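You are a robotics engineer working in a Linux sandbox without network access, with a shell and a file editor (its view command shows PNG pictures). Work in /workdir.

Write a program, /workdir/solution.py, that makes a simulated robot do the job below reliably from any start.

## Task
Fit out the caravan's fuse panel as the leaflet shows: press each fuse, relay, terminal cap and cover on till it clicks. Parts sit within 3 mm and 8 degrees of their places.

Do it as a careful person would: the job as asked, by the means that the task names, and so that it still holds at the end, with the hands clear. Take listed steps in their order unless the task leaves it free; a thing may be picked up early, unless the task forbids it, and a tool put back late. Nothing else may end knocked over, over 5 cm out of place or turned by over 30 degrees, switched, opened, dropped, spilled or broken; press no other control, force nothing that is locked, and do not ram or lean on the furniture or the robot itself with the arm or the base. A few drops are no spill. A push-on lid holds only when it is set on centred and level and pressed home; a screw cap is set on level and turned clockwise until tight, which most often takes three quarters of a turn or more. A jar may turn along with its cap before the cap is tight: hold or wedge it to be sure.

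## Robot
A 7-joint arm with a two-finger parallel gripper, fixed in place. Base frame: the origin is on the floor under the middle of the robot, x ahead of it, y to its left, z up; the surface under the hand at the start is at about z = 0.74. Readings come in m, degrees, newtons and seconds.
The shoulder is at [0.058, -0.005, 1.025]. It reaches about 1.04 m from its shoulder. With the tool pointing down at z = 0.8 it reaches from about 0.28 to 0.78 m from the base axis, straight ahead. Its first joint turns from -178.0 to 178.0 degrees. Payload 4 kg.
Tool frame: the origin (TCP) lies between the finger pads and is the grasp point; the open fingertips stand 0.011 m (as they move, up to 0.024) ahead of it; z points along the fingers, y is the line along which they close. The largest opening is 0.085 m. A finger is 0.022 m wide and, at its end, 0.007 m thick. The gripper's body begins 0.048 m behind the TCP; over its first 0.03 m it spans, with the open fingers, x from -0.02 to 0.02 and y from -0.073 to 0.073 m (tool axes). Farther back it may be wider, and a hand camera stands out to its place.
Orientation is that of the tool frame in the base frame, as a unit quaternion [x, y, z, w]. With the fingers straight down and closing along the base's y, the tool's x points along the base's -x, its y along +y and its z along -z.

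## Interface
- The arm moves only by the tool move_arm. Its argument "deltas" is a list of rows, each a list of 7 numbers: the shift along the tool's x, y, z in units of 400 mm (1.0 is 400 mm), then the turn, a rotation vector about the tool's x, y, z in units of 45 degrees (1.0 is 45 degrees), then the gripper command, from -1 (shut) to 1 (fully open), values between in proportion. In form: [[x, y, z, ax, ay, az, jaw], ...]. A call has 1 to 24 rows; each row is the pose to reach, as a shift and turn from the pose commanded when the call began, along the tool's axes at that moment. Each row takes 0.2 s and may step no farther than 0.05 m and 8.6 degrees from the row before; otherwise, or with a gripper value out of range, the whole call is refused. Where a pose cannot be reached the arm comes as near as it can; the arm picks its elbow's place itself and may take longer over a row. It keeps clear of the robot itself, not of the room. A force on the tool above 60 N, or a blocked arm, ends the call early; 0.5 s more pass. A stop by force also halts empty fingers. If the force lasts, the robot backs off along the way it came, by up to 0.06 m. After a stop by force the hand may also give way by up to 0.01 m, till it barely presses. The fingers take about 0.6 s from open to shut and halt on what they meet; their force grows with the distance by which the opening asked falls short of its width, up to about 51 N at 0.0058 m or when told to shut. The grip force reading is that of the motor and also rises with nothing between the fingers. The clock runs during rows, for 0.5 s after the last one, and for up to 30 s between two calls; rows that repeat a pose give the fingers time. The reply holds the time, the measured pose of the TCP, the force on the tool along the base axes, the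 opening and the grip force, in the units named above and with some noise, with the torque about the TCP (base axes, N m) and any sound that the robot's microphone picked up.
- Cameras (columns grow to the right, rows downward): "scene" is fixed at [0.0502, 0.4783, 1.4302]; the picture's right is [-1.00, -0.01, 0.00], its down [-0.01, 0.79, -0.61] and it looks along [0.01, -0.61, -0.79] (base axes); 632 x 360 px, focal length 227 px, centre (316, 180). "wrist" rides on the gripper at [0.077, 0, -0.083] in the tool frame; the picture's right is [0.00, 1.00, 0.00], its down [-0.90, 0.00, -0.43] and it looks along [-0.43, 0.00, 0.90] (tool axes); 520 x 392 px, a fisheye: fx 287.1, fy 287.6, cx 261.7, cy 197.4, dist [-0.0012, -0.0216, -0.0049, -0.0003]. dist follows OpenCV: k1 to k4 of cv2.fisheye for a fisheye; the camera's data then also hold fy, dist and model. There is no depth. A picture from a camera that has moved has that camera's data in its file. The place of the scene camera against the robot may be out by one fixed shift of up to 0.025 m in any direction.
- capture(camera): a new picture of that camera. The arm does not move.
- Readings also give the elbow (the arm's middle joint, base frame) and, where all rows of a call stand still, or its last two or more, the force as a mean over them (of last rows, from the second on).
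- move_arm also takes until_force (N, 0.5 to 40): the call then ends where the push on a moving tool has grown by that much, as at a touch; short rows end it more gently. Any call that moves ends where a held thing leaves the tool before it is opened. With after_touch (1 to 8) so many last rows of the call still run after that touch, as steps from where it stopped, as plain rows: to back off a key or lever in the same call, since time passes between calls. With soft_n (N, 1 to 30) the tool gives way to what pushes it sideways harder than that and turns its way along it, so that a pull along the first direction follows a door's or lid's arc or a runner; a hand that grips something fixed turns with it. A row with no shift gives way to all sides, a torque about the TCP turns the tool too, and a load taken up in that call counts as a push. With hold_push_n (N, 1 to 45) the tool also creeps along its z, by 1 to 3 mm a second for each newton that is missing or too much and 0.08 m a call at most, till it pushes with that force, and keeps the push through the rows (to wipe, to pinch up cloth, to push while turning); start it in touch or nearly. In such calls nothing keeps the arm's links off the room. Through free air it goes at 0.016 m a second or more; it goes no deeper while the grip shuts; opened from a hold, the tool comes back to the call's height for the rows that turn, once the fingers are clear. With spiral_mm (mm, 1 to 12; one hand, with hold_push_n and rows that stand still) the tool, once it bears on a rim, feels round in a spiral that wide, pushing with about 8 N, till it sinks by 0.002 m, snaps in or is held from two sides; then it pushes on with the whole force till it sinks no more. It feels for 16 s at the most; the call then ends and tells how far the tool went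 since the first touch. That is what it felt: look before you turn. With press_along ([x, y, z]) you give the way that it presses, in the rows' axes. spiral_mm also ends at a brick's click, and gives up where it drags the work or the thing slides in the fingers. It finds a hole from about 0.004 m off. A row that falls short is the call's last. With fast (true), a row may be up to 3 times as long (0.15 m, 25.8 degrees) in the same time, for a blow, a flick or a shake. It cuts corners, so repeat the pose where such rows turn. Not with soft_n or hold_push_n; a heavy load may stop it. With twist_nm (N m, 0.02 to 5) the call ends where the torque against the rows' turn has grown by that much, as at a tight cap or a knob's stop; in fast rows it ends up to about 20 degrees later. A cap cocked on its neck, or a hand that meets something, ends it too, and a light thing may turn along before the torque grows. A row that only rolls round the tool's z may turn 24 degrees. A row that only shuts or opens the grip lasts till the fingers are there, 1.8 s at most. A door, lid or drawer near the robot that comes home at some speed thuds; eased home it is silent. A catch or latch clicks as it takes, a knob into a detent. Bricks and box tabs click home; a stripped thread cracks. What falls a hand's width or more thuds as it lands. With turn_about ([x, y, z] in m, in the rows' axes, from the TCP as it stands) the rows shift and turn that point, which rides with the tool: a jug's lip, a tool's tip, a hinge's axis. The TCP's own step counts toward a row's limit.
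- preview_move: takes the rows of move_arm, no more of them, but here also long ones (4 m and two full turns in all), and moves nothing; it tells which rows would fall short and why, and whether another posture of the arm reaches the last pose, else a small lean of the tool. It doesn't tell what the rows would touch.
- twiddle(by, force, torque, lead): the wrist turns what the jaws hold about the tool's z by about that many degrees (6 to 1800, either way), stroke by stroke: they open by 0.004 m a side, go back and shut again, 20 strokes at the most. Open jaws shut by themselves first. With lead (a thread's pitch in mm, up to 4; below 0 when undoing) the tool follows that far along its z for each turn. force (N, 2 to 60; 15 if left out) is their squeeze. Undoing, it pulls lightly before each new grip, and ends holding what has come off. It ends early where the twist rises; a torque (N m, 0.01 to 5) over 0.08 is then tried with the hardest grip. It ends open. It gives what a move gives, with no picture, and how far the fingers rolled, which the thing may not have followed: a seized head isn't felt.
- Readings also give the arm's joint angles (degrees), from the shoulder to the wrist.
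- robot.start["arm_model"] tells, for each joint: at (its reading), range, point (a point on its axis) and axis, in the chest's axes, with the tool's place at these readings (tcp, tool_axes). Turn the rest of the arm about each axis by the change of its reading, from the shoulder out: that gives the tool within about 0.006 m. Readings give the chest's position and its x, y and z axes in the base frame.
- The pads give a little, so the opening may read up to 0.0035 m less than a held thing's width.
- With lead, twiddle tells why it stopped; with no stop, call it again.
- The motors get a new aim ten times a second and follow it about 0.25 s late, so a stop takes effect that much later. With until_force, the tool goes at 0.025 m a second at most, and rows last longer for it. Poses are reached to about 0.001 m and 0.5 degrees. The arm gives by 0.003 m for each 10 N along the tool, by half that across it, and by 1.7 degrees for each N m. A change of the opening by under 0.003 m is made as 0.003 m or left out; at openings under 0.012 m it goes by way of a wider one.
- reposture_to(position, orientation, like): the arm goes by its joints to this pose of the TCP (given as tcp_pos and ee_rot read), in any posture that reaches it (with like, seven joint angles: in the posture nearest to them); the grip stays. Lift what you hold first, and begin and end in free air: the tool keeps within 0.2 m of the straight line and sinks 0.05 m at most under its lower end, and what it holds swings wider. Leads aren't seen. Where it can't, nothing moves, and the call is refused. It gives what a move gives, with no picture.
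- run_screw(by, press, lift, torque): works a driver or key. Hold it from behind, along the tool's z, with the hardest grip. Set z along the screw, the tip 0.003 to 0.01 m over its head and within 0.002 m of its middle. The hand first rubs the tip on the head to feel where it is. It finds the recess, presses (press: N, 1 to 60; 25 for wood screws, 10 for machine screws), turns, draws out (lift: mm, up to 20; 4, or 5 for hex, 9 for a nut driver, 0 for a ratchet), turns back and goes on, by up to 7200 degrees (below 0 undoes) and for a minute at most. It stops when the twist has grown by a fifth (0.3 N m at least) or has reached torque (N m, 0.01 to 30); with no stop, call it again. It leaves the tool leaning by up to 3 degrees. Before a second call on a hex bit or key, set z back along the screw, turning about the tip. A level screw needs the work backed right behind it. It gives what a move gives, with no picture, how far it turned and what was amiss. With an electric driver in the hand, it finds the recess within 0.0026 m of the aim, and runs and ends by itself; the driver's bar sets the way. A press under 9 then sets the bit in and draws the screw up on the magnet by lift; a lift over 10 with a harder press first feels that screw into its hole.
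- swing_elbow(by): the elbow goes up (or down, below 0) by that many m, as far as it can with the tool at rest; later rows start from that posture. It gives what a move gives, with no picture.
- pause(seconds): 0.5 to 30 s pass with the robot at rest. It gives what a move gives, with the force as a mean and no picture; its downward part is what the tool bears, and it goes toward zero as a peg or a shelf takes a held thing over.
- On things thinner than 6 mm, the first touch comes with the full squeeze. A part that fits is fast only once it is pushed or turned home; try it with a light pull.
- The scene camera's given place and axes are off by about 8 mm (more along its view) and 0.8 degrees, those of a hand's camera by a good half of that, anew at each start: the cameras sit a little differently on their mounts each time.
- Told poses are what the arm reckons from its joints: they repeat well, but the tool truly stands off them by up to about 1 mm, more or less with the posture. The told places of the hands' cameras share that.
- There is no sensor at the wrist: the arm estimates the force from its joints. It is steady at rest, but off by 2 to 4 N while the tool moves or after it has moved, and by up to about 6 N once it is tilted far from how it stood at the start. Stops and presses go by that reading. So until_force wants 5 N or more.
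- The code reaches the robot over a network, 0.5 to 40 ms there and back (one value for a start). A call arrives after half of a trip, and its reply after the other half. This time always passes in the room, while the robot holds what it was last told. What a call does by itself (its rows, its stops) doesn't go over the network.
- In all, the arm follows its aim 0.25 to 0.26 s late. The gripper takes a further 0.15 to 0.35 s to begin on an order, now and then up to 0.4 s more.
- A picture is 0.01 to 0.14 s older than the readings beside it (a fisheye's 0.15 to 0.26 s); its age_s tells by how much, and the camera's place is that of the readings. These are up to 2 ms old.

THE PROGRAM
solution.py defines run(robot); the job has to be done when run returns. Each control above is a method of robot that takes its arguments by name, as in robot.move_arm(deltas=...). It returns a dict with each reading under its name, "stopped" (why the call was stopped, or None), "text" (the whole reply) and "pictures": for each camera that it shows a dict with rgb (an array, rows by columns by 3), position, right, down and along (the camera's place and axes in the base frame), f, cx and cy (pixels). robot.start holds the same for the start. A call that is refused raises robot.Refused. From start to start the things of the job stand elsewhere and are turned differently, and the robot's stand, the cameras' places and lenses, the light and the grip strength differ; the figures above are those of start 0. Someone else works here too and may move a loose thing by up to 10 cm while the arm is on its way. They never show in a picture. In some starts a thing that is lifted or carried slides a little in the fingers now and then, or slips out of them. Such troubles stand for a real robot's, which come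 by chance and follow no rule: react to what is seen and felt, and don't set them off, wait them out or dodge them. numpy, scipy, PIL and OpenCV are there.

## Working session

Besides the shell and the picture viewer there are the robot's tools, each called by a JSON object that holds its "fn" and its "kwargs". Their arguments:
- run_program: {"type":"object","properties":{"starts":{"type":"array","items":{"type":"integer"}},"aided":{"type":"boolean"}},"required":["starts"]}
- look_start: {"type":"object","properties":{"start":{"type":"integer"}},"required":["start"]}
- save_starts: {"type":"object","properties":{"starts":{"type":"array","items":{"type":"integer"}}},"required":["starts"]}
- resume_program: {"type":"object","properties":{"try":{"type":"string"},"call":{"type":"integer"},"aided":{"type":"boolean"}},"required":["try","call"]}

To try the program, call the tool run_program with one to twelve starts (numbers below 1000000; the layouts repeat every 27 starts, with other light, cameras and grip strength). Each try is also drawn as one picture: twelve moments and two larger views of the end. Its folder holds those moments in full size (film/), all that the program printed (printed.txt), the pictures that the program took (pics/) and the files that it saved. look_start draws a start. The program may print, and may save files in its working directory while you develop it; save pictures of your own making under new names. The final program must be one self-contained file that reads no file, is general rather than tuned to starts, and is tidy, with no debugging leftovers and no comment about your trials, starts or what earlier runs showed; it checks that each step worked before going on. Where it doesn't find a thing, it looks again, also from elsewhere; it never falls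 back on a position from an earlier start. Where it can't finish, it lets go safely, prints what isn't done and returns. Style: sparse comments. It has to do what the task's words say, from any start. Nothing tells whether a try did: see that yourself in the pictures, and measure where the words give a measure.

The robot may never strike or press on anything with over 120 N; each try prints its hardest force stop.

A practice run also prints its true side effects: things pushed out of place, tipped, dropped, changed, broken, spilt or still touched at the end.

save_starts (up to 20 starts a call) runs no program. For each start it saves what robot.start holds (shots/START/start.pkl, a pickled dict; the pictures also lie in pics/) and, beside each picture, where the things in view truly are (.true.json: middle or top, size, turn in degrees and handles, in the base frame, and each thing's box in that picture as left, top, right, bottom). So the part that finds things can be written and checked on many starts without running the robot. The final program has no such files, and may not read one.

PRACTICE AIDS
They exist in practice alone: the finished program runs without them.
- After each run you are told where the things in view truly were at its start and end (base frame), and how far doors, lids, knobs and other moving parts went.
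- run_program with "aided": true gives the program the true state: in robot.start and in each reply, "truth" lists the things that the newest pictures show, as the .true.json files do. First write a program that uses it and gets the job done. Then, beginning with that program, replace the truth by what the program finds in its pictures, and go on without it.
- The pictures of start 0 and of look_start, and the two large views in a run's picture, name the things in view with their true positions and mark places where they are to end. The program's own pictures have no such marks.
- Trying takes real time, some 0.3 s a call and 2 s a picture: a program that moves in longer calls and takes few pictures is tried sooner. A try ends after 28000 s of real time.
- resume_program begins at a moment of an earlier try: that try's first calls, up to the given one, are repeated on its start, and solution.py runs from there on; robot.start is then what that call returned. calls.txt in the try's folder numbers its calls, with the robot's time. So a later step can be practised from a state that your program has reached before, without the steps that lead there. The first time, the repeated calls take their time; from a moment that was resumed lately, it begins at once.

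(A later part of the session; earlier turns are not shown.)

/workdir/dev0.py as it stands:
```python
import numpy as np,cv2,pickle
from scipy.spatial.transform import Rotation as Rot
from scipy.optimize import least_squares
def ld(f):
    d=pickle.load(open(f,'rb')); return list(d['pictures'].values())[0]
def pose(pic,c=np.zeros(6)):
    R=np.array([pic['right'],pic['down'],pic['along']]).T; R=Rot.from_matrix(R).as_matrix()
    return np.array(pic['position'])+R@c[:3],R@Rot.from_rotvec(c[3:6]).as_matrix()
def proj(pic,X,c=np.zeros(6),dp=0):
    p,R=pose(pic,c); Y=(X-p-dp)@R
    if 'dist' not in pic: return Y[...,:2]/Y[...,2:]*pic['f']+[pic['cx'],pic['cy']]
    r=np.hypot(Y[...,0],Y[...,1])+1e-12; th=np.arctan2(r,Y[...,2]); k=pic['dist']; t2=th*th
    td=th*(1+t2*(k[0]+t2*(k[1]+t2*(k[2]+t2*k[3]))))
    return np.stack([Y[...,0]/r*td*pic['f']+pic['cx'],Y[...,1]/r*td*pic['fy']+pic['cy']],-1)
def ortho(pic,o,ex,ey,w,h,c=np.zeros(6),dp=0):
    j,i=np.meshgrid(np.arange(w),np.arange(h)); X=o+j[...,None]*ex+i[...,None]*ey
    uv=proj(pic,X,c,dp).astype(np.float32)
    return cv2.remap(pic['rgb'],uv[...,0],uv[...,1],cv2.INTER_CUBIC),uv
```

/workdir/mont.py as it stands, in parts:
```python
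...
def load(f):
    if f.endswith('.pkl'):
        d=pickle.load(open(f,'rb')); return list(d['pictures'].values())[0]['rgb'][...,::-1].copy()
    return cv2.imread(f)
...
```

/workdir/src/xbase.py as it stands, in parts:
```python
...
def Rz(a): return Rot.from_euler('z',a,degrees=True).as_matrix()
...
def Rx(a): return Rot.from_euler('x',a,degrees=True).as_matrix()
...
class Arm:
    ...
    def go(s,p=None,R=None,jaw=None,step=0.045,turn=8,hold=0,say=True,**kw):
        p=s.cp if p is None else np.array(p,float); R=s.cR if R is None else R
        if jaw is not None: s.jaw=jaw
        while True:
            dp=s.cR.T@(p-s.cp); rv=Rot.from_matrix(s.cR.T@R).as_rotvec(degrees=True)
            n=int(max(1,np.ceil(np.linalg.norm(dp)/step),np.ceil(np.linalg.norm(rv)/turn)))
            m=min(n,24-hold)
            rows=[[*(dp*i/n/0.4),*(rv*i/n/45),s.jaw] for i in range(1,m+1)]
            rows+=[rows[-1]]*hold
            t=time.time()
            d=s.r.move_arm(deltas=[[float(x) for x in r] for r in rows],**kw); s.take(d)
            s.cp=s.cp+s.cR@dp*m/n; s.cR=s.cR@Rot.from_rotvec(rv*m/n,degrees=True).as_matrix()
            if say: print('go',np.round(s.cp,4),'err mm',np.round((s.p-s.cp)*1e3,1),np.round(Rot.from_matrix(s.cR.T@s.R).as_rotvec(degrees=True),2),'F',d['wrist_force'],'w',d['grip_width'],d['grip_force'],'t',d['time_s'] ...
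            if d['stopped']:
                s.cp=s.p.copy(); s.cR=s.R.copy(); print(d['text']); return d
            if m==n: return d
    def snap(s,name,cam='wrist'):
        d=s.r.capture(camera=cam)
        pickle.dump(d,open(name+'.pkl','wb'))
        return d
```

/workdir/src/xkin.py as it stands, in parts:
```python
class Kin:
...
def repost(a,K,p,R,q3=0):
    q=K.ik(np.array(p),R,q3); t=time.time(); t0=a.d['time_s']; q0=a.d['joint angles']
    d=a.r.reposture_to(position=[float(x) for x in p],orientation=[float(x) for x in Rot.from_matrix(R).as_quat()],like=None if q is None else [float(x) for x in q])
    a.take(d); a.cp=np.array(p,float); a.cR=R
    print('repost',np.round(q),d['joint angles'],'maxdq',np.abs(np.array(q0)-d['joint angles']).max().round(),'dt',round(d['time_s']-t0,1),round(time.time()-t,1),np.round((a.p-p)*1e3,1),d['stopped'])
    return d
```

```bash
cd /workdir; cat > or1.py <<'E'
from dev0 import *
import sys
names=[f'm{i}' for i in range(12)]+['r0','c0','c1']
P=[ld(f'runs/005_start0/{n}.pkl') for n in names]
x=np.load('cal0.npy');c=x[:6];dp=x[8:].reshape(-1,6)
Q=[]
for p,d in zip(P,dp):
    a,R=pose(p,c);R=Rot.from_rotvec(d[3:]).as_matrix()@R
    Q.append(dict(p,position=a+d[:3],right=R[:,0],down=R[:,1],along=R[:,2]))
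pickle.dump(Q,open('Q0.pkl','wb'))
fm=np.ones((392,520),np.float32); fm[240:]=0
def mosaic(h,o,ex,ey,w,hh,ids=range(15)):
    S=0;W=1e-9
    for i in ids:
        q=Q[i]; o2=np.array([o[0],o[1],h]); im,uv=ortho(q,o2,ex,ey,w,hh)
        jj,ii=np.meshgrid(np.arange(w),np.arange(hh)); X=o2+jj[...,None]*ex+ii[...,None]*ey; d=X-q['position']; n=np.linalg.norm(d,axis=2)
        m=cv2.remap(cv2.erode(fm,np.ones((9,9)),borderValue=0),uv[...,0],uv[...,1],1)*(0.15/n)**6*(-d[...,2]/n)**10
        S=S+im*m[...,None];W=W+m[...,None]
    return (S/W).astype(np.uint8)
if __name__=='__main__':
    s=0.0002
    im=mosaic(0.7701,[0.64,0.165],np.array([0,-s,0]),np.array([-s,0,0]),1560,860)
    cv2.imwrite('v/a.png',im[...,::-1])
E
python3 or1.py
```

```text
(no output)
```

View /workdir/v/a.png

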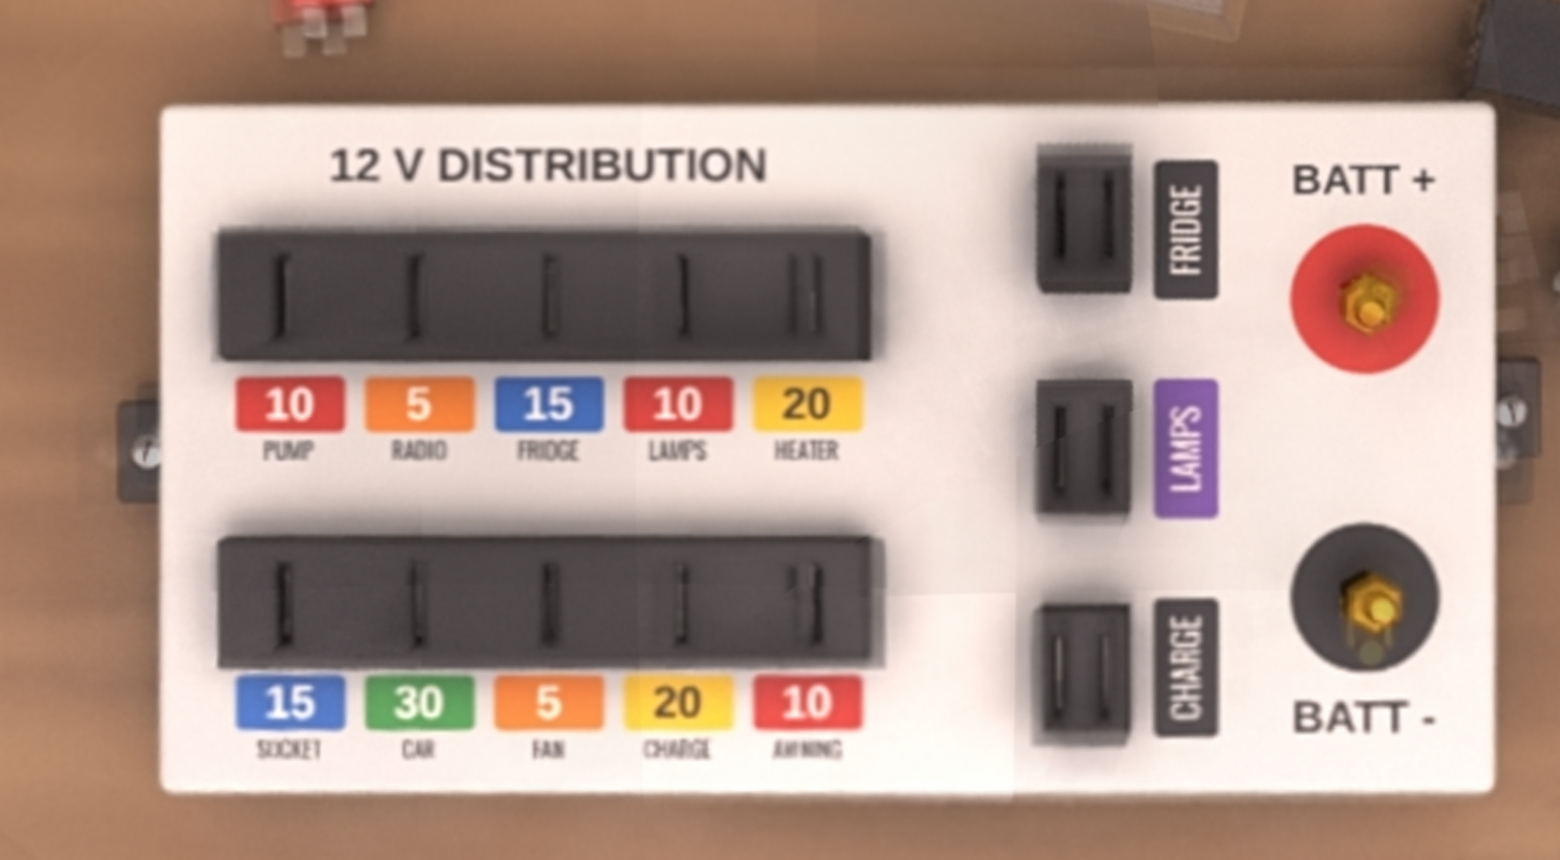

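```bash
cd /workdir; cat > crop.py <<'E'
from dev0 import *
def virt(pic,X,half,n,c=np.zeros(6),up=None):
    p,R=pose(pic,c); z=X-p; D=np.linalg.norm(z); z/=D
    if up is None: x=R[:,0]-z*(R[:,0]@z)
    else: x=np.cross(z,up)
    x/=np.linalg.norm(x); y=np.cross(z,x); s=2*half/n
    im,uv=ortho(pic,X-(x+y)*half,x*s,y*s,n,n,c)
    def pr(Y):
        d=Y-p; d=d*(D/(d@z))[...,None]+p-X; return np.stack([d@x,d@y],-1)/s+n/2
    return im,pr
def box(im,pr,o,R,lo,hi,col=(0,255,0)):
    V=np.array([[(lo,hi)[(i>>k)&1][k] for k in range(3)] for i in range(8)])*1e-3@R.T+o; u=pr(V)
    for i in range(8):
        for k in range(3):
            if not (i>>k)&1: cv2.line(im,tuple((u[i]*16).astype(int)),tuple((u[i|1<<k]*16).astype(int)),col,1,cv2.LINE_AA,4)
if __name__=='__main__':
    c=np.load('cal0.npy')[:6]; L=lambda n:ld(f'runs/005_start0/{n}.pkl')
    T=[]
    for n,X,h in [('f0',[.427,.044,.743],.017),('f1',[.427,.044,.743],.017),('f2',[.427,.044,.743],.017),('r3',[.688,-.188,.743],.017),
      ('r0',[.581,-.173,.748],.028),('r1',[.581,-.173,.748],.028),('r3',[.667,-.235,.748],.028),('r2',[.667,-.235,.748],.028),
      ('r1',[.676,-.128,.751],.02),('r1',[.58,-.108,.778],.02),('m12',[.55,-.052,.775],.02),('m12',[.58,.004,.775],.02)]:
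        T.append(virt(L(n),np.array(X),h,390,c)[0])
    cv2.imwrite('v/a.png',np.vstack([np.hstack(T[i:i+4]) for i in (0,4,8)])[...,::-1])
E
python3 crop.py
```

```text
(no output)
```

View /workdir/v/a.png

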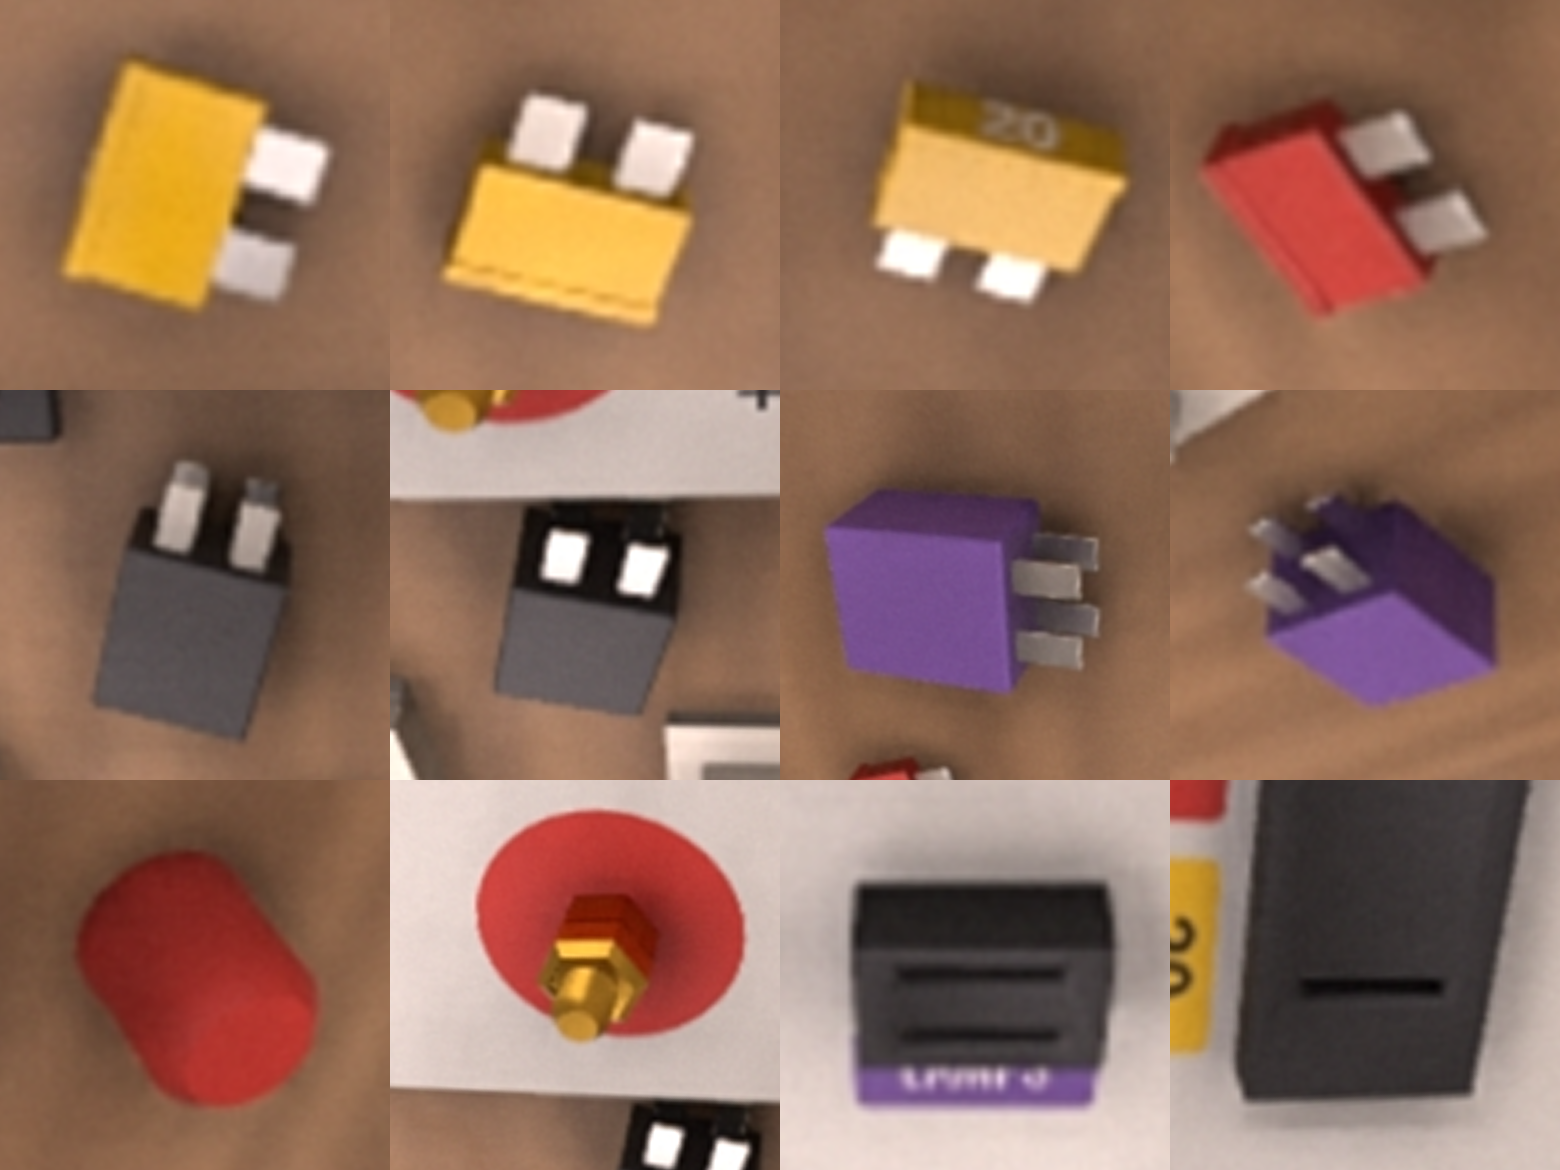

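```bash
cd /workdir; cat src/xbase.py src/xkin.py > solution.py; cat >> solution.py <<'E'
def lowR(az,th):
    t=np.array([np.cos(np.radians(az)),np.sin(np.radians(az)),0]);up=np.array([0,0,1.]);c,s=np.cos(np.radians(th)),np.sin(np.radians(th))
    z=c*t-s*up;x=s*t+c*up
    return np.array([x,np.cross(z,x),z]).T
def run(robot):
    a=Arm(robot); K=Kin(robot.start)
    sc=robot.start['pictures']['scene']
    repost(a,K,[0.4,-0.1,0.9],lowR(-90,45))
    a.go(jaw=-0.55,hold=3)
    for th in (35,30,25,20,15):
        R=lowR(-90,th); 
        p=np.array([0.37,-0.12,0.74])-R@[-0.011,0,0.0243]
        a.go(p+[0,0,0.05],R)
        d=a.go(p+[0,0,-0.01],until_force=5,step=0.02,say=False); print('touch',th,np.round((a.p+a.R@[-0.011,0,0.0243]-[0,0,0.74])*1e3,1),d['wrist_force'],d['ft_torque'],d['joint angles'])
        a.go(a.cp+[0,0,0.05])
    a.go([0.37,-0.05,1.0],lowR(-90,70))
    a.go(jaw=-0.3,hold=3)
    R=np.array([-sc['down']*-1,sc['along'],np.cross(sc['down'],sc['along'])]).T
    R=Rot.from_matrix(R).as_matrix()
    print(R)
    for k,(rr,sh) in enumerate(((180,0),(90,0),(0,0))):
        R2=R@Rz(rr) if R[0,2]>0 else R@Rx(180)@Rz(rr)
        p=sc['position']+sc['along']*0.40+np.array([0.40,0,0])
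        repost(a,K,p,R2); time.sleep(.4); d=a.snap('h%d'%k,'scene'); pickle.dump((a.p,a.R),open('hp%d.pkl'%k,'wb'))
E
```

```text
(no output)
```

{"fn": "run_program", "kwargs": {"starts": [0]}}

```text
start 0: the program ran to its end; ended at 62 s after 25 calls; force stops 0; side effects: none; picture: runs/006_start0/film.png
truly, at the start (base frame, m): red fuse middle [0.688, -0.188, 0.743], turned -164.0 degrees; orange fuse middle [0.693, 0.157, 0.743], turned -31.0 degrees; blue fuse middle [0.599, 0.294, 0.743], turned -170.0 degrees; red fuse middle [0.653, 0.106, 0.743], turned -177.0 degrees; yellow fuse middle [0.745, -0.314, 0.743], turned -52.0 degrees; blue fuse middle [0.557, -0.43, 0.743], turned 55.0 degrees; green fuse middle [0.495, 0.427, 0.743], turned 151.0 degrees; orange fuse middle [0.661, -0.479, 0.743], turned -16.0 degrees; yellow fuse middle [0.427, 0.044, 0.743], turned -107.0 degrees; red fuse middle [0.466, -0.292, 0.743], turned 98.0 degrees; black relay middle [0.581, -0.173, 0.748], turned 75.0 degrees; purple relay middle [0.667, -0.235, 0.748], turned 174.0 degrees; black relay middle [0.632, -0.152, 0.748], turned -103.0 degrees; red terminal cap middle [0.676, -0.128, 0.751], turned 165.0 degrees; black terminal cap middle [0.718, -0.451, 0.751], turned 107.0 degrees; fuse cover middle [0.666, -0.016, 0.752], turned 78.0 degrees
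truly, at the end (base frame, m): red fuse middle [0.688, -0.188, 0.743], turned -164.0 degrees; orange fuse middle [0.693, 0.157, 0.743], turned -31.0 degrees; blue fuse middle [0.599, 0.294, 0.743], turned -170.0 degrees; red fuse middle [0.653, 0.106, 0.743], turned -177.0 degrees; yellow fuse middle [0.745, -0.314, 0.743], turned -52.0 degrees; blue fuse middle [0.557, -0.43, 0.743], turned 55.0 degrees; green fuse middle [0.495, 0.427, 0.743], turned 151.0 degrees; orange fuse middle [0.661, -0.479, 0.743], turned -16.0 degrees; black relay middle [0.581, -0.173, 0.748], turned 75.0 degrees; purple relay middle [0.667, -0.235, 0.748], turned 174.0 degrees; black relay middle [0.632, -0.152, 0.748], turned -103.0 degrees; red terminal cap middle [0.676, -0.128, 0.751], turned 165.0 degrees; black terminal cap middle [0.718, -0.451, 0.751], turned 107.0 degrees; fuse cover middle [0.666, -0.016, 0.752], turned 78.0 degrees; fuse cover middle [0.7, 0.387, 0.752], turned 16.0 degrees; fuse holder middle [0.525, 0.285, 0.746], turned -90.0 degrees
 about the tool's z of: [220.0, -190.0]
chest position: [-0.0, -0.0, 1.0248]
chest axes: [[1.0, 0.0, 0.0], [0.0, 1.0, 0.0], [0.0, 0.0, 1.0]]
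stopped in row 4: the force on the tool changed by as much as was asked; the commanded pose now lies on the row's line, as far along as the tool got
touch 20 [ 370.6 -119.7    2.2] [1.4, 2.0, -0.5] [-0.39, 0.39, -0.21] [35.4, 68.1, 5.5, 116.9, -122.7, -62.7, -1.6]
go [ 0.3706 -0.1007  0.811 ] err mm [ 0.  -0.1  0.2] [-0.07 -0.07 -0.05] F [1.6, 2.4, -0.4] w 0.0195 0.1 t 31.3 None [] 0.5 [35.2, 60.3, 5.3, 120.1, -123.6, -65.6, 2.3] []
go [ 0.37   -0.0994  0.8069] err mm [ 0.2  0.2 -0. ] [ 0.1   0.3  -0.13] F [0.6, 3.1, -0.1] w 0.0195 0.0 t 32.0 None [] 0.4 [37.5, 65.5, 6.2, 117.4, -124.9, -69.1, 1.1] []
time_s: 34.4
tcp_pos: [0.3698, -0.0999, 0.77]
ee_rot: [0.562, -0.559, 0.431, 0.431]
wrist_force: [1.5, 2.4, 1.5]
ft_torque: [-0.21, 0.28, -0.24]
grip_width: 0.0195
grip_force: 0.1
joint angles: [37.5, 71.0, 6.0, 114.8, -124.5, -67.2, -1.3]
elbow: [0.3791, 0.2381, 1.1608]
joints allow a turn about the tool's z of: [220.0, -190.0]
chest position: [-0.0, -0.0, 1.0248]
chest axes: [[1.0, 0.0, 0.0], [0.0, 1.0, 0.0], [0.0, 0.0, 1.0]]
stopped in row 3: the force on the tool changed by as much as was asked; the commanded pose now lies on the row's line, as far along as the tool got
touch 15 [ 369.8 -120.6   13.1] [1.5, 2.4, 1.5] [-0.21, 0.28, -0.24] [37.5, 71.0, 6.0, 114.8, -124.5, -67.2, -1.3]
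go [ 0.3698 -0.0999  0.82  ] err mm [0.2 0.5 0.5] [ 0.11 -0.11 -0.01] F [1.5, 2.2, 0.5] w 0.0195 0.1 t 35.3 None [] 0.84 [37.3, 63.2, 6.1, 118.5, -124.8, -69.7, 2.1] []
go [ 0.37 -0.05  1.  ] err mm [0.3 1.  0.5] [0.16 0.2  0.03] F [-0.3, 1.7, 2.0] w 0.0195 0.0 t 37.4 None [] 1.06 [-8.5, 6.4, -20.9, 113.1, -156.0, -67.2, 67.0] []
go [ 0.37 -0.05  1.  ] err mm [0.3 0.9 0.4] [0.16 0.2  0.03] F [-0.3, 1.7, 2.0] w 0.0296 0.0 t 39.1 None [] 0.84 [-8.5, 6.5, -20.9, 113.1, -156.0, -67.2, 67.0] []
[[-8.39974784e-03  6.50033669e-03 -9.99943593e-01]
 [ 7.89676323e-01 -6.13431737e-01 -1.06211939e-02]
 [-6.13466177e-01 -7.89720995e-01  1.95099337e-05]]
repost [ 70.  22.   0. 142. -70. -84. -37.] [68.9, 21.7, -1.3, 142.0, -69.9, -84.7, -36.5] maxdq 104.0 dt 6.0 3.3 [-0.4  0.5 -0.1] None
repost [ 70.  22.   0. 142. -70. -84.  53.] [70.9, 21.4, 1.5, 142.1, -69.9, -83.5, 53.2] maxdq 90.0 dt 5.6 2.6 [-0.  -0.6  0.2] None
repost [ 70.  22.   0. 142. 110.  84. -37.] [68.4, 22.0, -1.9, 141.6, 109.6, 85.1, -36.7] maxdq 180.0 dt 10.9 6.3 [ 0.1 -0.  -0.5] None
```

```bash
cd /workdir; R=runs/006_start0; grep -E "^(repost|touch|  rest)" $R/printed.txt | cut -c1-170; cat > hv.py <<'E'
from dev0 import *
T=[]
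for k in range(3):
    pic=ld(f'runs/006_start0/h{k}.pkl'); p,R=pickle.load(open(f'runs/006_start0/hp{k}.pkl','rb'))
    ax=R[:,0] if k!=1 else R[:,1]; s=0.0004
    im,_=ortho(pic,p-ax*0.13-R[:,2]*0.38,R[:,2]*s,ax*s,1100,650); im=(255*(im/255.)**0.6).astype(np.uint8)
    for z in range(-360,61,20): x=int((z+380)/0.4); cv2.line(im,(x,0),(x,8),(255,0,0)); cv2.putText(im,str(z),(x-15,20),0,0.35,(255,0,0)); 
    for v in range(-120,121,20): y=int((v+130)/0.4); cv2.putText(im,str(v),(0,y+4),0,0.35,(255,0,0))
    for z in range(-360,61,20):
        for v in range(-120,121,20): cv2.circle(im,(int((z+380)/0.4),int((v+130)/0.4)),1,(0,255,0),-1)
    T.append(im)
cv2.imwrite('v/a.png',np.vstack(T[:2])[...,::-1])
E
python3 hv.py
```

```text
repost [  19.   29.    0.  121. -129.  -60.   33.] [18.1, 29.1, -1.5, 121.4, -128.8, -60.4, 32.0] maxdq 158.0 dt 10.6 5.4 [0.1 0.  0.3] None
touch 35 [ 3.701e+02 -1.199e+02  1.000e-01] [1.1, 2.0, 2.1] [-0.32, 0.28, 0.02] [28.7, 56.8, 4.6, 125.0, -116.2, -50.7, 0.2]
touch 30 [ 3.697e+02 -1.201e+02 -1.000e-01] [0.8, 2.6, 0.6] [-0.55, 0.33, 0.03] [31.5, 60.9, 4.9, 122.4, -118.5, -54.9, -1.0]
touch 25 [ 3.698e+02 -1.203e+02  1.000e-01] [0.8, 2.0, 1.2] [-0.41, 0.31, -0.07] [33.7, 64.8, 5.2, 119.7, -120.6, -58.8, -1.6]
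touch 20 [ 370.6 -119.7    2.2] [1.4, 2.0, -0.5] [-0.39, 0.39, -0.21] [35.4, 68.1, 5.5, 116.9, -122.7, -62.7, -1.6]
touch 15 [ 369.8 -120.6   13.1] [1.5, 2.4, 1.5] [-0.21, 0.28, -0.24] [37.5, 71.0, 6.0, 114.8, -124.5, -67.2, -1.3]
repost [ 70.  22.   0. 142. -70. -84. -37.] [68.9, 21.7, -1.3, 142.0, -69.9, -84.7, -36.5] maxdq 104.0 dt 6.0 3.3 [-0.4  0.5 -0.1] None
repost [ 70.  22.   0. 142. -70. -84.  53.] [70.9, 21.4, 1.5, 142.1, -69.9, -83.5, 53.2] maxdq 90.0 dt 5.6 2.6 [-0.  -0.6  0.2] None
repost [ 70.  22.   0. 142. 110.  84. -37.] [68.4, 22.0, -1.9, 141.6, 109.6, 85.1, -36.7] maxdq 180.0 dt 10.9 6.3 [ 0.1 -0.  -0.5] None
```

View /workdir/v/a.png

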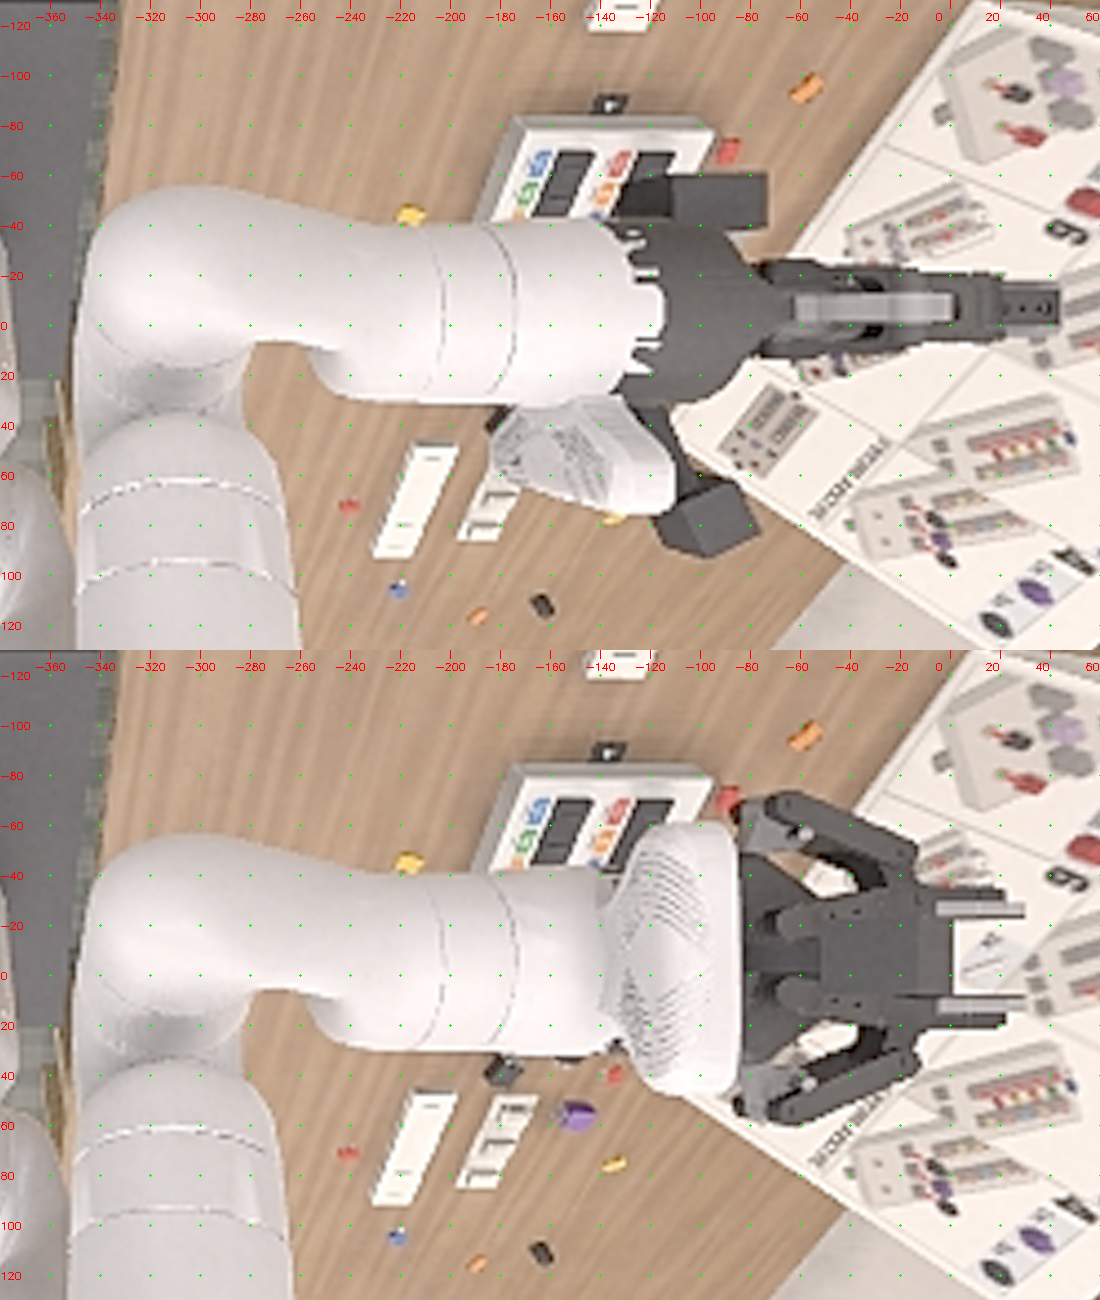

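```bash
cd /workdir; cat >> src/xkin.py <<'E'
def lowR(az,th):
    t=np.array([np.cos(np.radians(az)),np.sin(np.radians(az)),0]);up=np.array([0,0,1.]);c,s=np.cos(np.radians(th)),np.sin(np.radians(th))
    z=c*t-s*up;x=s*t+c*up
    return np.array([x,np.cross(z,x),z]).T
def J(w): return w/0.0425-1
def brief(tag,d): print(tag,d['tcp_pos'],'F',d['wrist_force'],'T',d['ft_torque'],'w',d['grip_width'],d['grip_force'],'t',d['time_s'],(d['stopped'] or '')[:60],{k:v for k,v in d.items() if k not in('stopped','text','time_s','tcp_pos','ee_rot','wrist_force','ft_torque','grip_width','grip_force','joint angles','elbow',"joints allow a turn about the tool's z of",'chest position','chest axes','pictures','truth')})
def G(a,tag,*k,**kw):
    d=a.go(*k,say=False,**kw); brief(tag,d); return d
def S(a,n):
    time.sleep(0.3); d=a.r.capture(camera='wrist'); d['p']=a.p; d['R']=a.R; pickle.dump(d,open(n+'.pkl','wb'))
    return d
E
sed -i "s/s.cp=s.p.copy(); s.cR=s.R.copy(); print(d\['text'\]); return d/s.cp=s.p.copy(); s.cR=s.R.copy(); return d/" src/xbase.py
cat src/xbase.py src/xkin.py > solution.py; cat >> solution.py <<'E'
def run(robot):
    a=Arm(robot); K=Kin(robot.start)
    repost(a,K,[0.427,0.044,0.9],lowR(-107,90))
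    G(a,'pre',[0.427,0.044,0.785],jaw=J(0.032),hold=2)
    t=lowR(-107,0)[:,2]
    G(a,'down',np.array([0.427,0.044,0.7648])-t*0.002,hold=1)
    G(a,'grip',jaw=J(0.014),hold=4); S(a,'a0')
    G(a,'lift',a.cp+[0,0,0.03]); S(a,'a1')
    G(a,'carry',[0.38,0.0,0.79],lowR(-90,90))
    G(a,'put',[0.38,0.0,0.7650],hold=1)
    G(a,'open',jaw=J(0.032),hold=4)
    G(a,'up',[0.38,0.0,0.80]); S(a,'a2')
    base=np.array([0.38,-0.0048,0.7430])
    R=lowR(-90,25); p=base+[0,0.007,-0.0023]-R@[-0.011,0,0.0243]
    G(a,'tilt',p+[0,0,0.04],R); S(a,'a3')
    G(a,'low',p+[0,0,0.005],R,hold=1)
    G(a,'low',p,R,hold=1); S(a,'a4')
    G(a,'grip',jaw=-1,hold=5); S(a,'a5')
    G(a,'lift',p+[0,0,0.08]); S(a,'a6')
    rel=R.T@(base-p)
    R2=lowR(-90,115)
    seat=np.array([0.52,0.030,0.776])
    G(a,'turn',[0.45,0.03,0.86],R2)
    G(a,'over',seat+[0,0,0.02]-R2@rel,hold=1); S(a,'a7')
    G(a,'near',seat+[0,0,0.009]-R2@rel,hold=1); S(a,'a8')
    print(rel,a.d['joint angles'])
E
```

```text
(no output)
```

{"fn": "run_program", "kwargs": {"starts": [0]}}

```text
start 0: the program ran to its end; ended at 40 s after 26 calls; force stops 0; side effects: fus charge is still touched; picture: runs/007_start0/film.png
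truly, at the start (base frame, m): red fuse middle [0.688, -0.188, 0.743], turned -164.0 degrees; orange fuse middle [0.693, 0.157, 0.743], turned -31.0 degrees; blue fuse middle [0.599, 0.294, 0.743], turned -170.0 degrees; red fuse middle [0.653, 0.106, 0.743], turned -177.0 degrees; yellow fuse middle [0.745, -0.314, 0.743], turned -52.0 degrees; blue fuse middle [0.557, -0.43, 0.743], turned 55.0 degrees; green fuse middle [0.495, 0.427, 0.743], turned 151.0 degrees; orange fuse middle [0.661, -0.479, 0.743], turned -16.0 degrees; yellow fuse middle [0.427, 0.044, 0.743], turned -107.0 degrees; red fuse middle [0.466, -0.292, 0.743], turned 98.0 degrees; black relay middle [0.581, -0.173, 0.748], turned 75.0 degrees; purple relay middle [0.667, -0.235, 0.748], turned 174.0 degrees; black relay middle [0.632, -0.152, 0.748], turned -103.0 degrees; red terminal cap middle [0.676, -0.128, 0.751], turned 165.0 degrees; black terminal cap middle [0.718, -0.451, 0.751], turned 107.0 degrees; fuse cover middle [0.666, -0.016, 0.752], turned 78.0 degrees
truly, at the end (base frame, m): orange fuse middle [0.693, 0.157, 0.743], turned -31.0 degrees; blue fuse middle [0.599, 0.294, 0.743], turned -170.0 degrees; red fuse middle [0.653, 0.106, 0.743], turned -177.0 degrees; green fuse middle [0.495, 0.427, 0.743], turned 151.0 degrees; yellow fuse middle [0.52, 0.031, 0.788], turned -90.0 degrees; black relay middle [0.581, -0.173, 0.748], turned 75.0 degrees; fuse cover middle [0.666, -0.016, 0.752], turned 78.0 degrees; fuse cover middle [0.7, 0.387, 0.752], turned 16.0 degrees; fuse holder middle [0.525, 0.285, 0.746], turned -90.0 degrees; fuse holder middle [0.525, -0.285, 0.746], turned -90.0 degrees; relay holder middle [0.61, -0.28, 0.747], turned -90.0 degrees; fuse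 panel leaflet middle [0.85, 0.01, 0.873], turned -95.0 degrees
repost [   7.   19.    0.  113.   -0.   47. -114.] [7.7, 19.2, 1.2, 113.2, -0.4, 47.6, -113.0] maxdq 263.0 dt 13.9 6.7 [0.4 0.6 0.1] None
pre [0.4267, 0.0437, 0.7846] F [-0.6, 1.5, 1.4] T [-0.42, 0.14, 0.01] w 0.0317 0.0 t 15.4  {'mean force': [-0.32, 1.6, 0.68]}
down [0.4272, 0.0464, 0.7643] F [-0.1, 0.4, 1.2] T [-0.18, 0.22, 0.08] w 0.0317 0.0 t 16.3  {}
grip [0.4271, 0.0463, 0.7644] F [-0.1, 0.4, 1.2] T [-0.2, 0.23, 0.08] w 0.0192 30.3 t 18.2  {'mean force': [-0.16, 0.43, 1.21]}
lift [0.4278, 0.0454, 0.7954] F [-0.7, 0.5, 0.4] T [-0.15, 0.06, -0.12] w 0.0192 30.2 t 19.4  {}
carry [0.38, 0.0007, 0.7903] F [0.6, 1.1, -0.5] T [-0.17, 0.39, 0.01] w 0.0192 30.1 t 20.9  {}
put [0.38, 0.0, 0.765] F [-0.2, 2.2, 0.7] T [-0.19, 0.12, 0.03] w 0.0192 30.0 t 21.8  {}
open [0.38, 0.0, 0.765] F [-0.2, 2.2, 0.8] T [-0.2, 0.13, 0.03] w 0.0323 0.2 t 23.7  {'mean force': [-0.16, 2.15, 0.75]}
up [0.3794, 0.0001, 0.7998] F [0.5, 1.0, -0.2] T [-0.14, 0.21, -0.12] w 0.0323 0.0 t 24.4  {}
tilt [0.3803, 0.0204, 0.8014] F [1.1, 2.6, 1.0] T [-0.39, 0.21, -0.31] w 0.0323 0.1 t 27.1  {}
low [0.3796, 0.0194, 0.7655] F [0.1, 1.7, 1.0] T [-0.12, 0.23, 0.18] w 0.0323 0.1 t 28.3  {}
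low [0.3799, 0.0194, 0.7607] F [0.9, 1.7, 0.5] T [-0.15, 0.27, 0.08] w 0.0323 0.1 t 29.2  {}
grip [0.3799, 0.0194, 0.7607] F [0.9, 1.7, 0.5] T [-0.15, 0.27, 0.08] w 0.0192 51.0 t 31.7  {'mean force': [0.87, 1.7, 0.49]}
lift [0.3795, 0.02, 0.8412] F [0.1, 2.0, -0.3] T [-0.46, 0.25, -0.12] w 0.0192 50.9 t 32.9  {}
turn [0.4491, 0.0303, 0.8592] F [0.4, 0.1, 1.8] T [-0.19, 0.24, 0.07] w 0.0192 50.7 t 36.9  {}
over [0.5201, 0.0123, 0.8211] F [-1.4, 0.4, 0.8] T [-0.09, 0.04, -0.36] w 0.0192 50.6 t 38.7  {}
near [0.5203, 0.0123, 0.8093] F [-0.2, -1.0, 0.3] T [0.19, 0.08, -0.15] w 0.0192 50.8 t 40.0  {}
[-5.95716426e-03  1.49250634e-18  2.96721325e-02] [-21.9, 42.9, -11.2, 99.7, -23.6, 46.5, -59.3]
```

```bash
cd /workdir; R=runs/007_start0; cat > zoom.py <<'E'
import sys,pickle,cv2,numpy as np
out,n,sc=sys.argv[1],int(sys.argv[2]),float(sys.argv[3]); x0,y0,x1,y1=map(int,sys.argv[4].split(','))
ims=[]
for f in sys.argv[5:]:
    im=list(pickle.load(open(f,'rb'))['pictures'].values())[0]['rgb'][...,::-1] if f.endswith('pkl') else cv2.imread(f)
    im=cv2.resize(np.ascontiguousarray(im[y0:y1,x0:x1]),None,fx=sc,fy=sc,interpolation=cv2.INTER_CUBIC)
    cv2.putText(im,f.split('/')[-1][:-4],(3,14),0,0.5,(0,255,0),1); ims.append(im)
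while len(ims)%n: ims.append(ims[0]*0)
cv2.imwrite(out,np.vstack([np.hstack(ims[r:r+n]) for r in range(0,len(ims),n)]))
E
python3 zoom.py v/a.png 3 2.5 172,160,352,310 $R/a{1,3,4,6,7,8}.pkl
```

```text
(no output)
```

View /workdir/v/a.png

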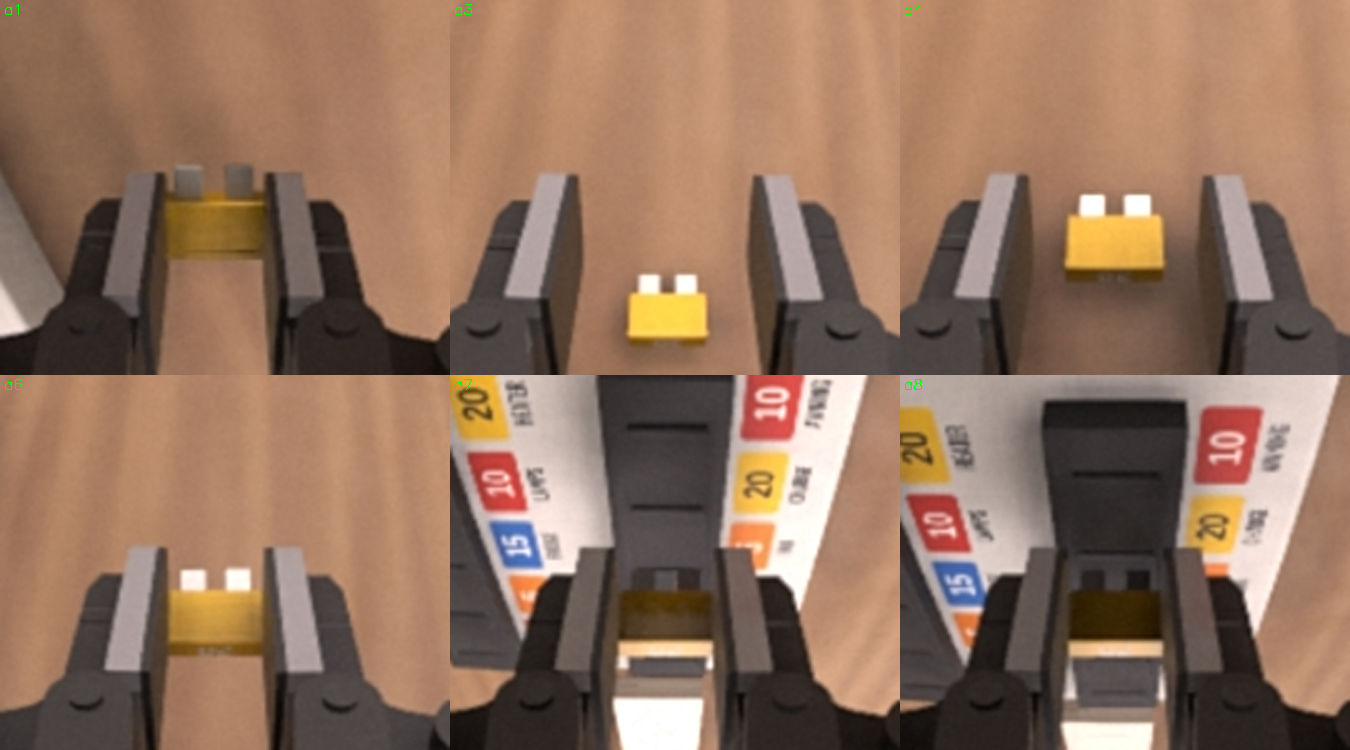

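```bash
cd /workdir; cat src/xbase.py src/xkin.py > solution.py; cat >> solution.py <<'E'
def run(robot):
    a=Arm(robot); a.jaw=-1
    p0=a.p.copy()
    for dy in (0.003,0.002,0.0012,0.0006,0,-0.0006,-0.0012,-0.002):
        a.go(p0+[0,dy,0],say=False,hold=1)
        d=a.go(p0+[0,dy,-0.008],say=False,step=0.0005,until_force=5)
        print(dy,np.round((a.p-p0)*1e3,1),d['wrist_force'],d['stopped'] and d['stopped'][:18],[k for k in d if 'sou' in k or 'hear' in k],d['grip_width'])
        S(a,'p%d'%(dy*1e4))
        a.go(a.cp+[0,0,p0[2]-a.cp[2]],say=False,step=0.003)
E
```

```text
(no output)
```

{"fn": "resume_program", "kwargs": {"try": "runs/007_start0", "call": 26}}

```text
start 0: the program ran to its end; ended at 80 s after 32 calls; force stops 0; side effects: fus charge is still touched; picture: runs/008_start0/film.png
truly, at the start (base frame, m): red fuse middle [0.688, -0.188, 0.743], turned -164.0 degrees; orange fuse middle [0.693, 0.157, 0.743], turned -31.0 degrees; blue fuse middle [0.599, 0.294, 0.743], turned -170.0 degrees; red fuse middle [0.653, 0.106, 0.743], turned -177.0 degrees; yellow fuse middle [0.745, -0.314, 0.743], turned -52.0 degrees; blue fuse middle [0.557, -0.43, 0.743], turned 55.0 degrees; green fuse middle [0.495, 0.427, 0.743], turned 151.0 degrees; orange fuse middle [0.661, -0.479, 0.743], turned -16.0 degrees; yellow fuse middle [0.427, 0.044, 0.743], turned -107.0 degrees; red fuse middle [0.466, -0.292, 0.743], turned 98.0 degrees; black relay middle [0.581, -0.173, 0.748], turned 75.0 degrees; purple relay middle [0.667, -0.235, 0.748], turned 174.0 degrees; black relay middle [0.632, -0.152, 0.748], turned -103.0 degrees; red terminal cap middle [0.676, -0.128, 0.751], turned 165.0 degrees; black terminal cap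 middle [0.718, -0.451, 0.751], turned 107.0 degrees; fuse cover middle [0.666, -0.016, 0.752], turned 78.0 degrees
truly, at the end (base frame, m): orange fuse middle [0.693, 0.157, 0.743], turned -31.0 degrees; blue fuse middle [0.599, 0.294, 0.743], turned -170.0 degrees; red fuse middle [0.653, 0.106, 0.743], turned -177.0 degrees; green fuse middle [0.495, 0.427, 0.743], turned 151.0 degrees; yellow fuse middle [0.52, 0.028, 0.788], turned -90.0 degrees; black relay middle [0.581, -0.173, 0.748], turned 75.0 degrees; fuse cover middle [0.666, -0.016, 0.752], turned 78.0 degrees; fuse cover middle [0.7, 0.387, 0.752], turned 16.0 degrees; fuse holder middle [0.525, 0.285, 0.746], turned -90.0 degrees; fuse holder middle [0.525, -0.285, 0.746], turned -90.0 degrees; relay holder middle [0.61, -0.28, 0.747], turned -90.0 degrees; fuse panel leaflet middle [0.85, 0.01, 0.873], turned -95.0 degrees
0.003 [-0.2  2.7 -2.7] [-1.0, -0.4, 1.3] stopped in row 12: [] 0.0192
0.002 [-0.7  1.9 -2.7] [-0.6, 0.3, 1.3] stopped in row 11: [] 0.0192
0.0012 [ 0.3  1.7 -2.5] [-1.0, 0.7, 1.4] stopped in row 13: [] 0.0192
0.0006 [ 0.3  0.8 -2.8] [0.1, 0.9, 1.7] stopped in row 10: [] 0.0192
0 [ 0.4 -0.2 -3.9] [-0.3, 0.0, 1.8] stopped in row 13: [] 0.0192
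-0.0006 [-0.4 -0.4 -3.7] [-0.8, 0.8, 1.9] stopped in row 14: [] 0.0192
-0.0012 [-0.2 -0.7 -3.7] [0.2, 1.1, 2.4] stopped in row 13: [] 0.0192
-0.002 [ 0.2 -2.9 -2.8] [-0.4, 0.4, 1.2] stopped in row 8:  [] 0.0192
```

```bash
cd /workdir; cat src/xbase.py src/xkin.py > solution.py; cat >> solution.py <<'E'
def run(robot):
    a=Arm(robot); a.jaw=-1
    p0=a.p.copy()+[0,0,0.004]
    def show(t): print(t,'cmd',np.round((a.cp-p0)*1e3,1),'got',np.round((a.p-p0)*1e3,1),np.round(Rot.from_matrix(a.R@a.cR.T).as_rotvec(degrees=True),1),a.d['wrist_force'])
    a.go(p0,say=False); show('')
    for k in range(3): a.go(say=False); show('same')
    for y in (0.2,0.4,0.6,0.8,1,1.2,1.0,0.8,0.6,0.4,0.2,0,0.5,1,1.5,2,1.5,1,0.5,0,2,0,2,0):
        a.go(p0+[0,y/1e3,0],say=False); show('')
    for k in range(3):
        a.go(p0+[0,0,0.01],say=False); show('up')
        a.go(p0,say=False); show('down')
    for k in range(3):
        a.go(p0+[0,0,0.01],say=False,step=0.002); show('up')
        a.go(p0,say=False,step=0.002); show('down')
    for k in range(3):
        a.go(p0+[0,0,0.002],say=False,step=0.0005); show('up')
        a.go(p0,say=False,step=0.0005); show('down')
E
```

```text
(no output)
```

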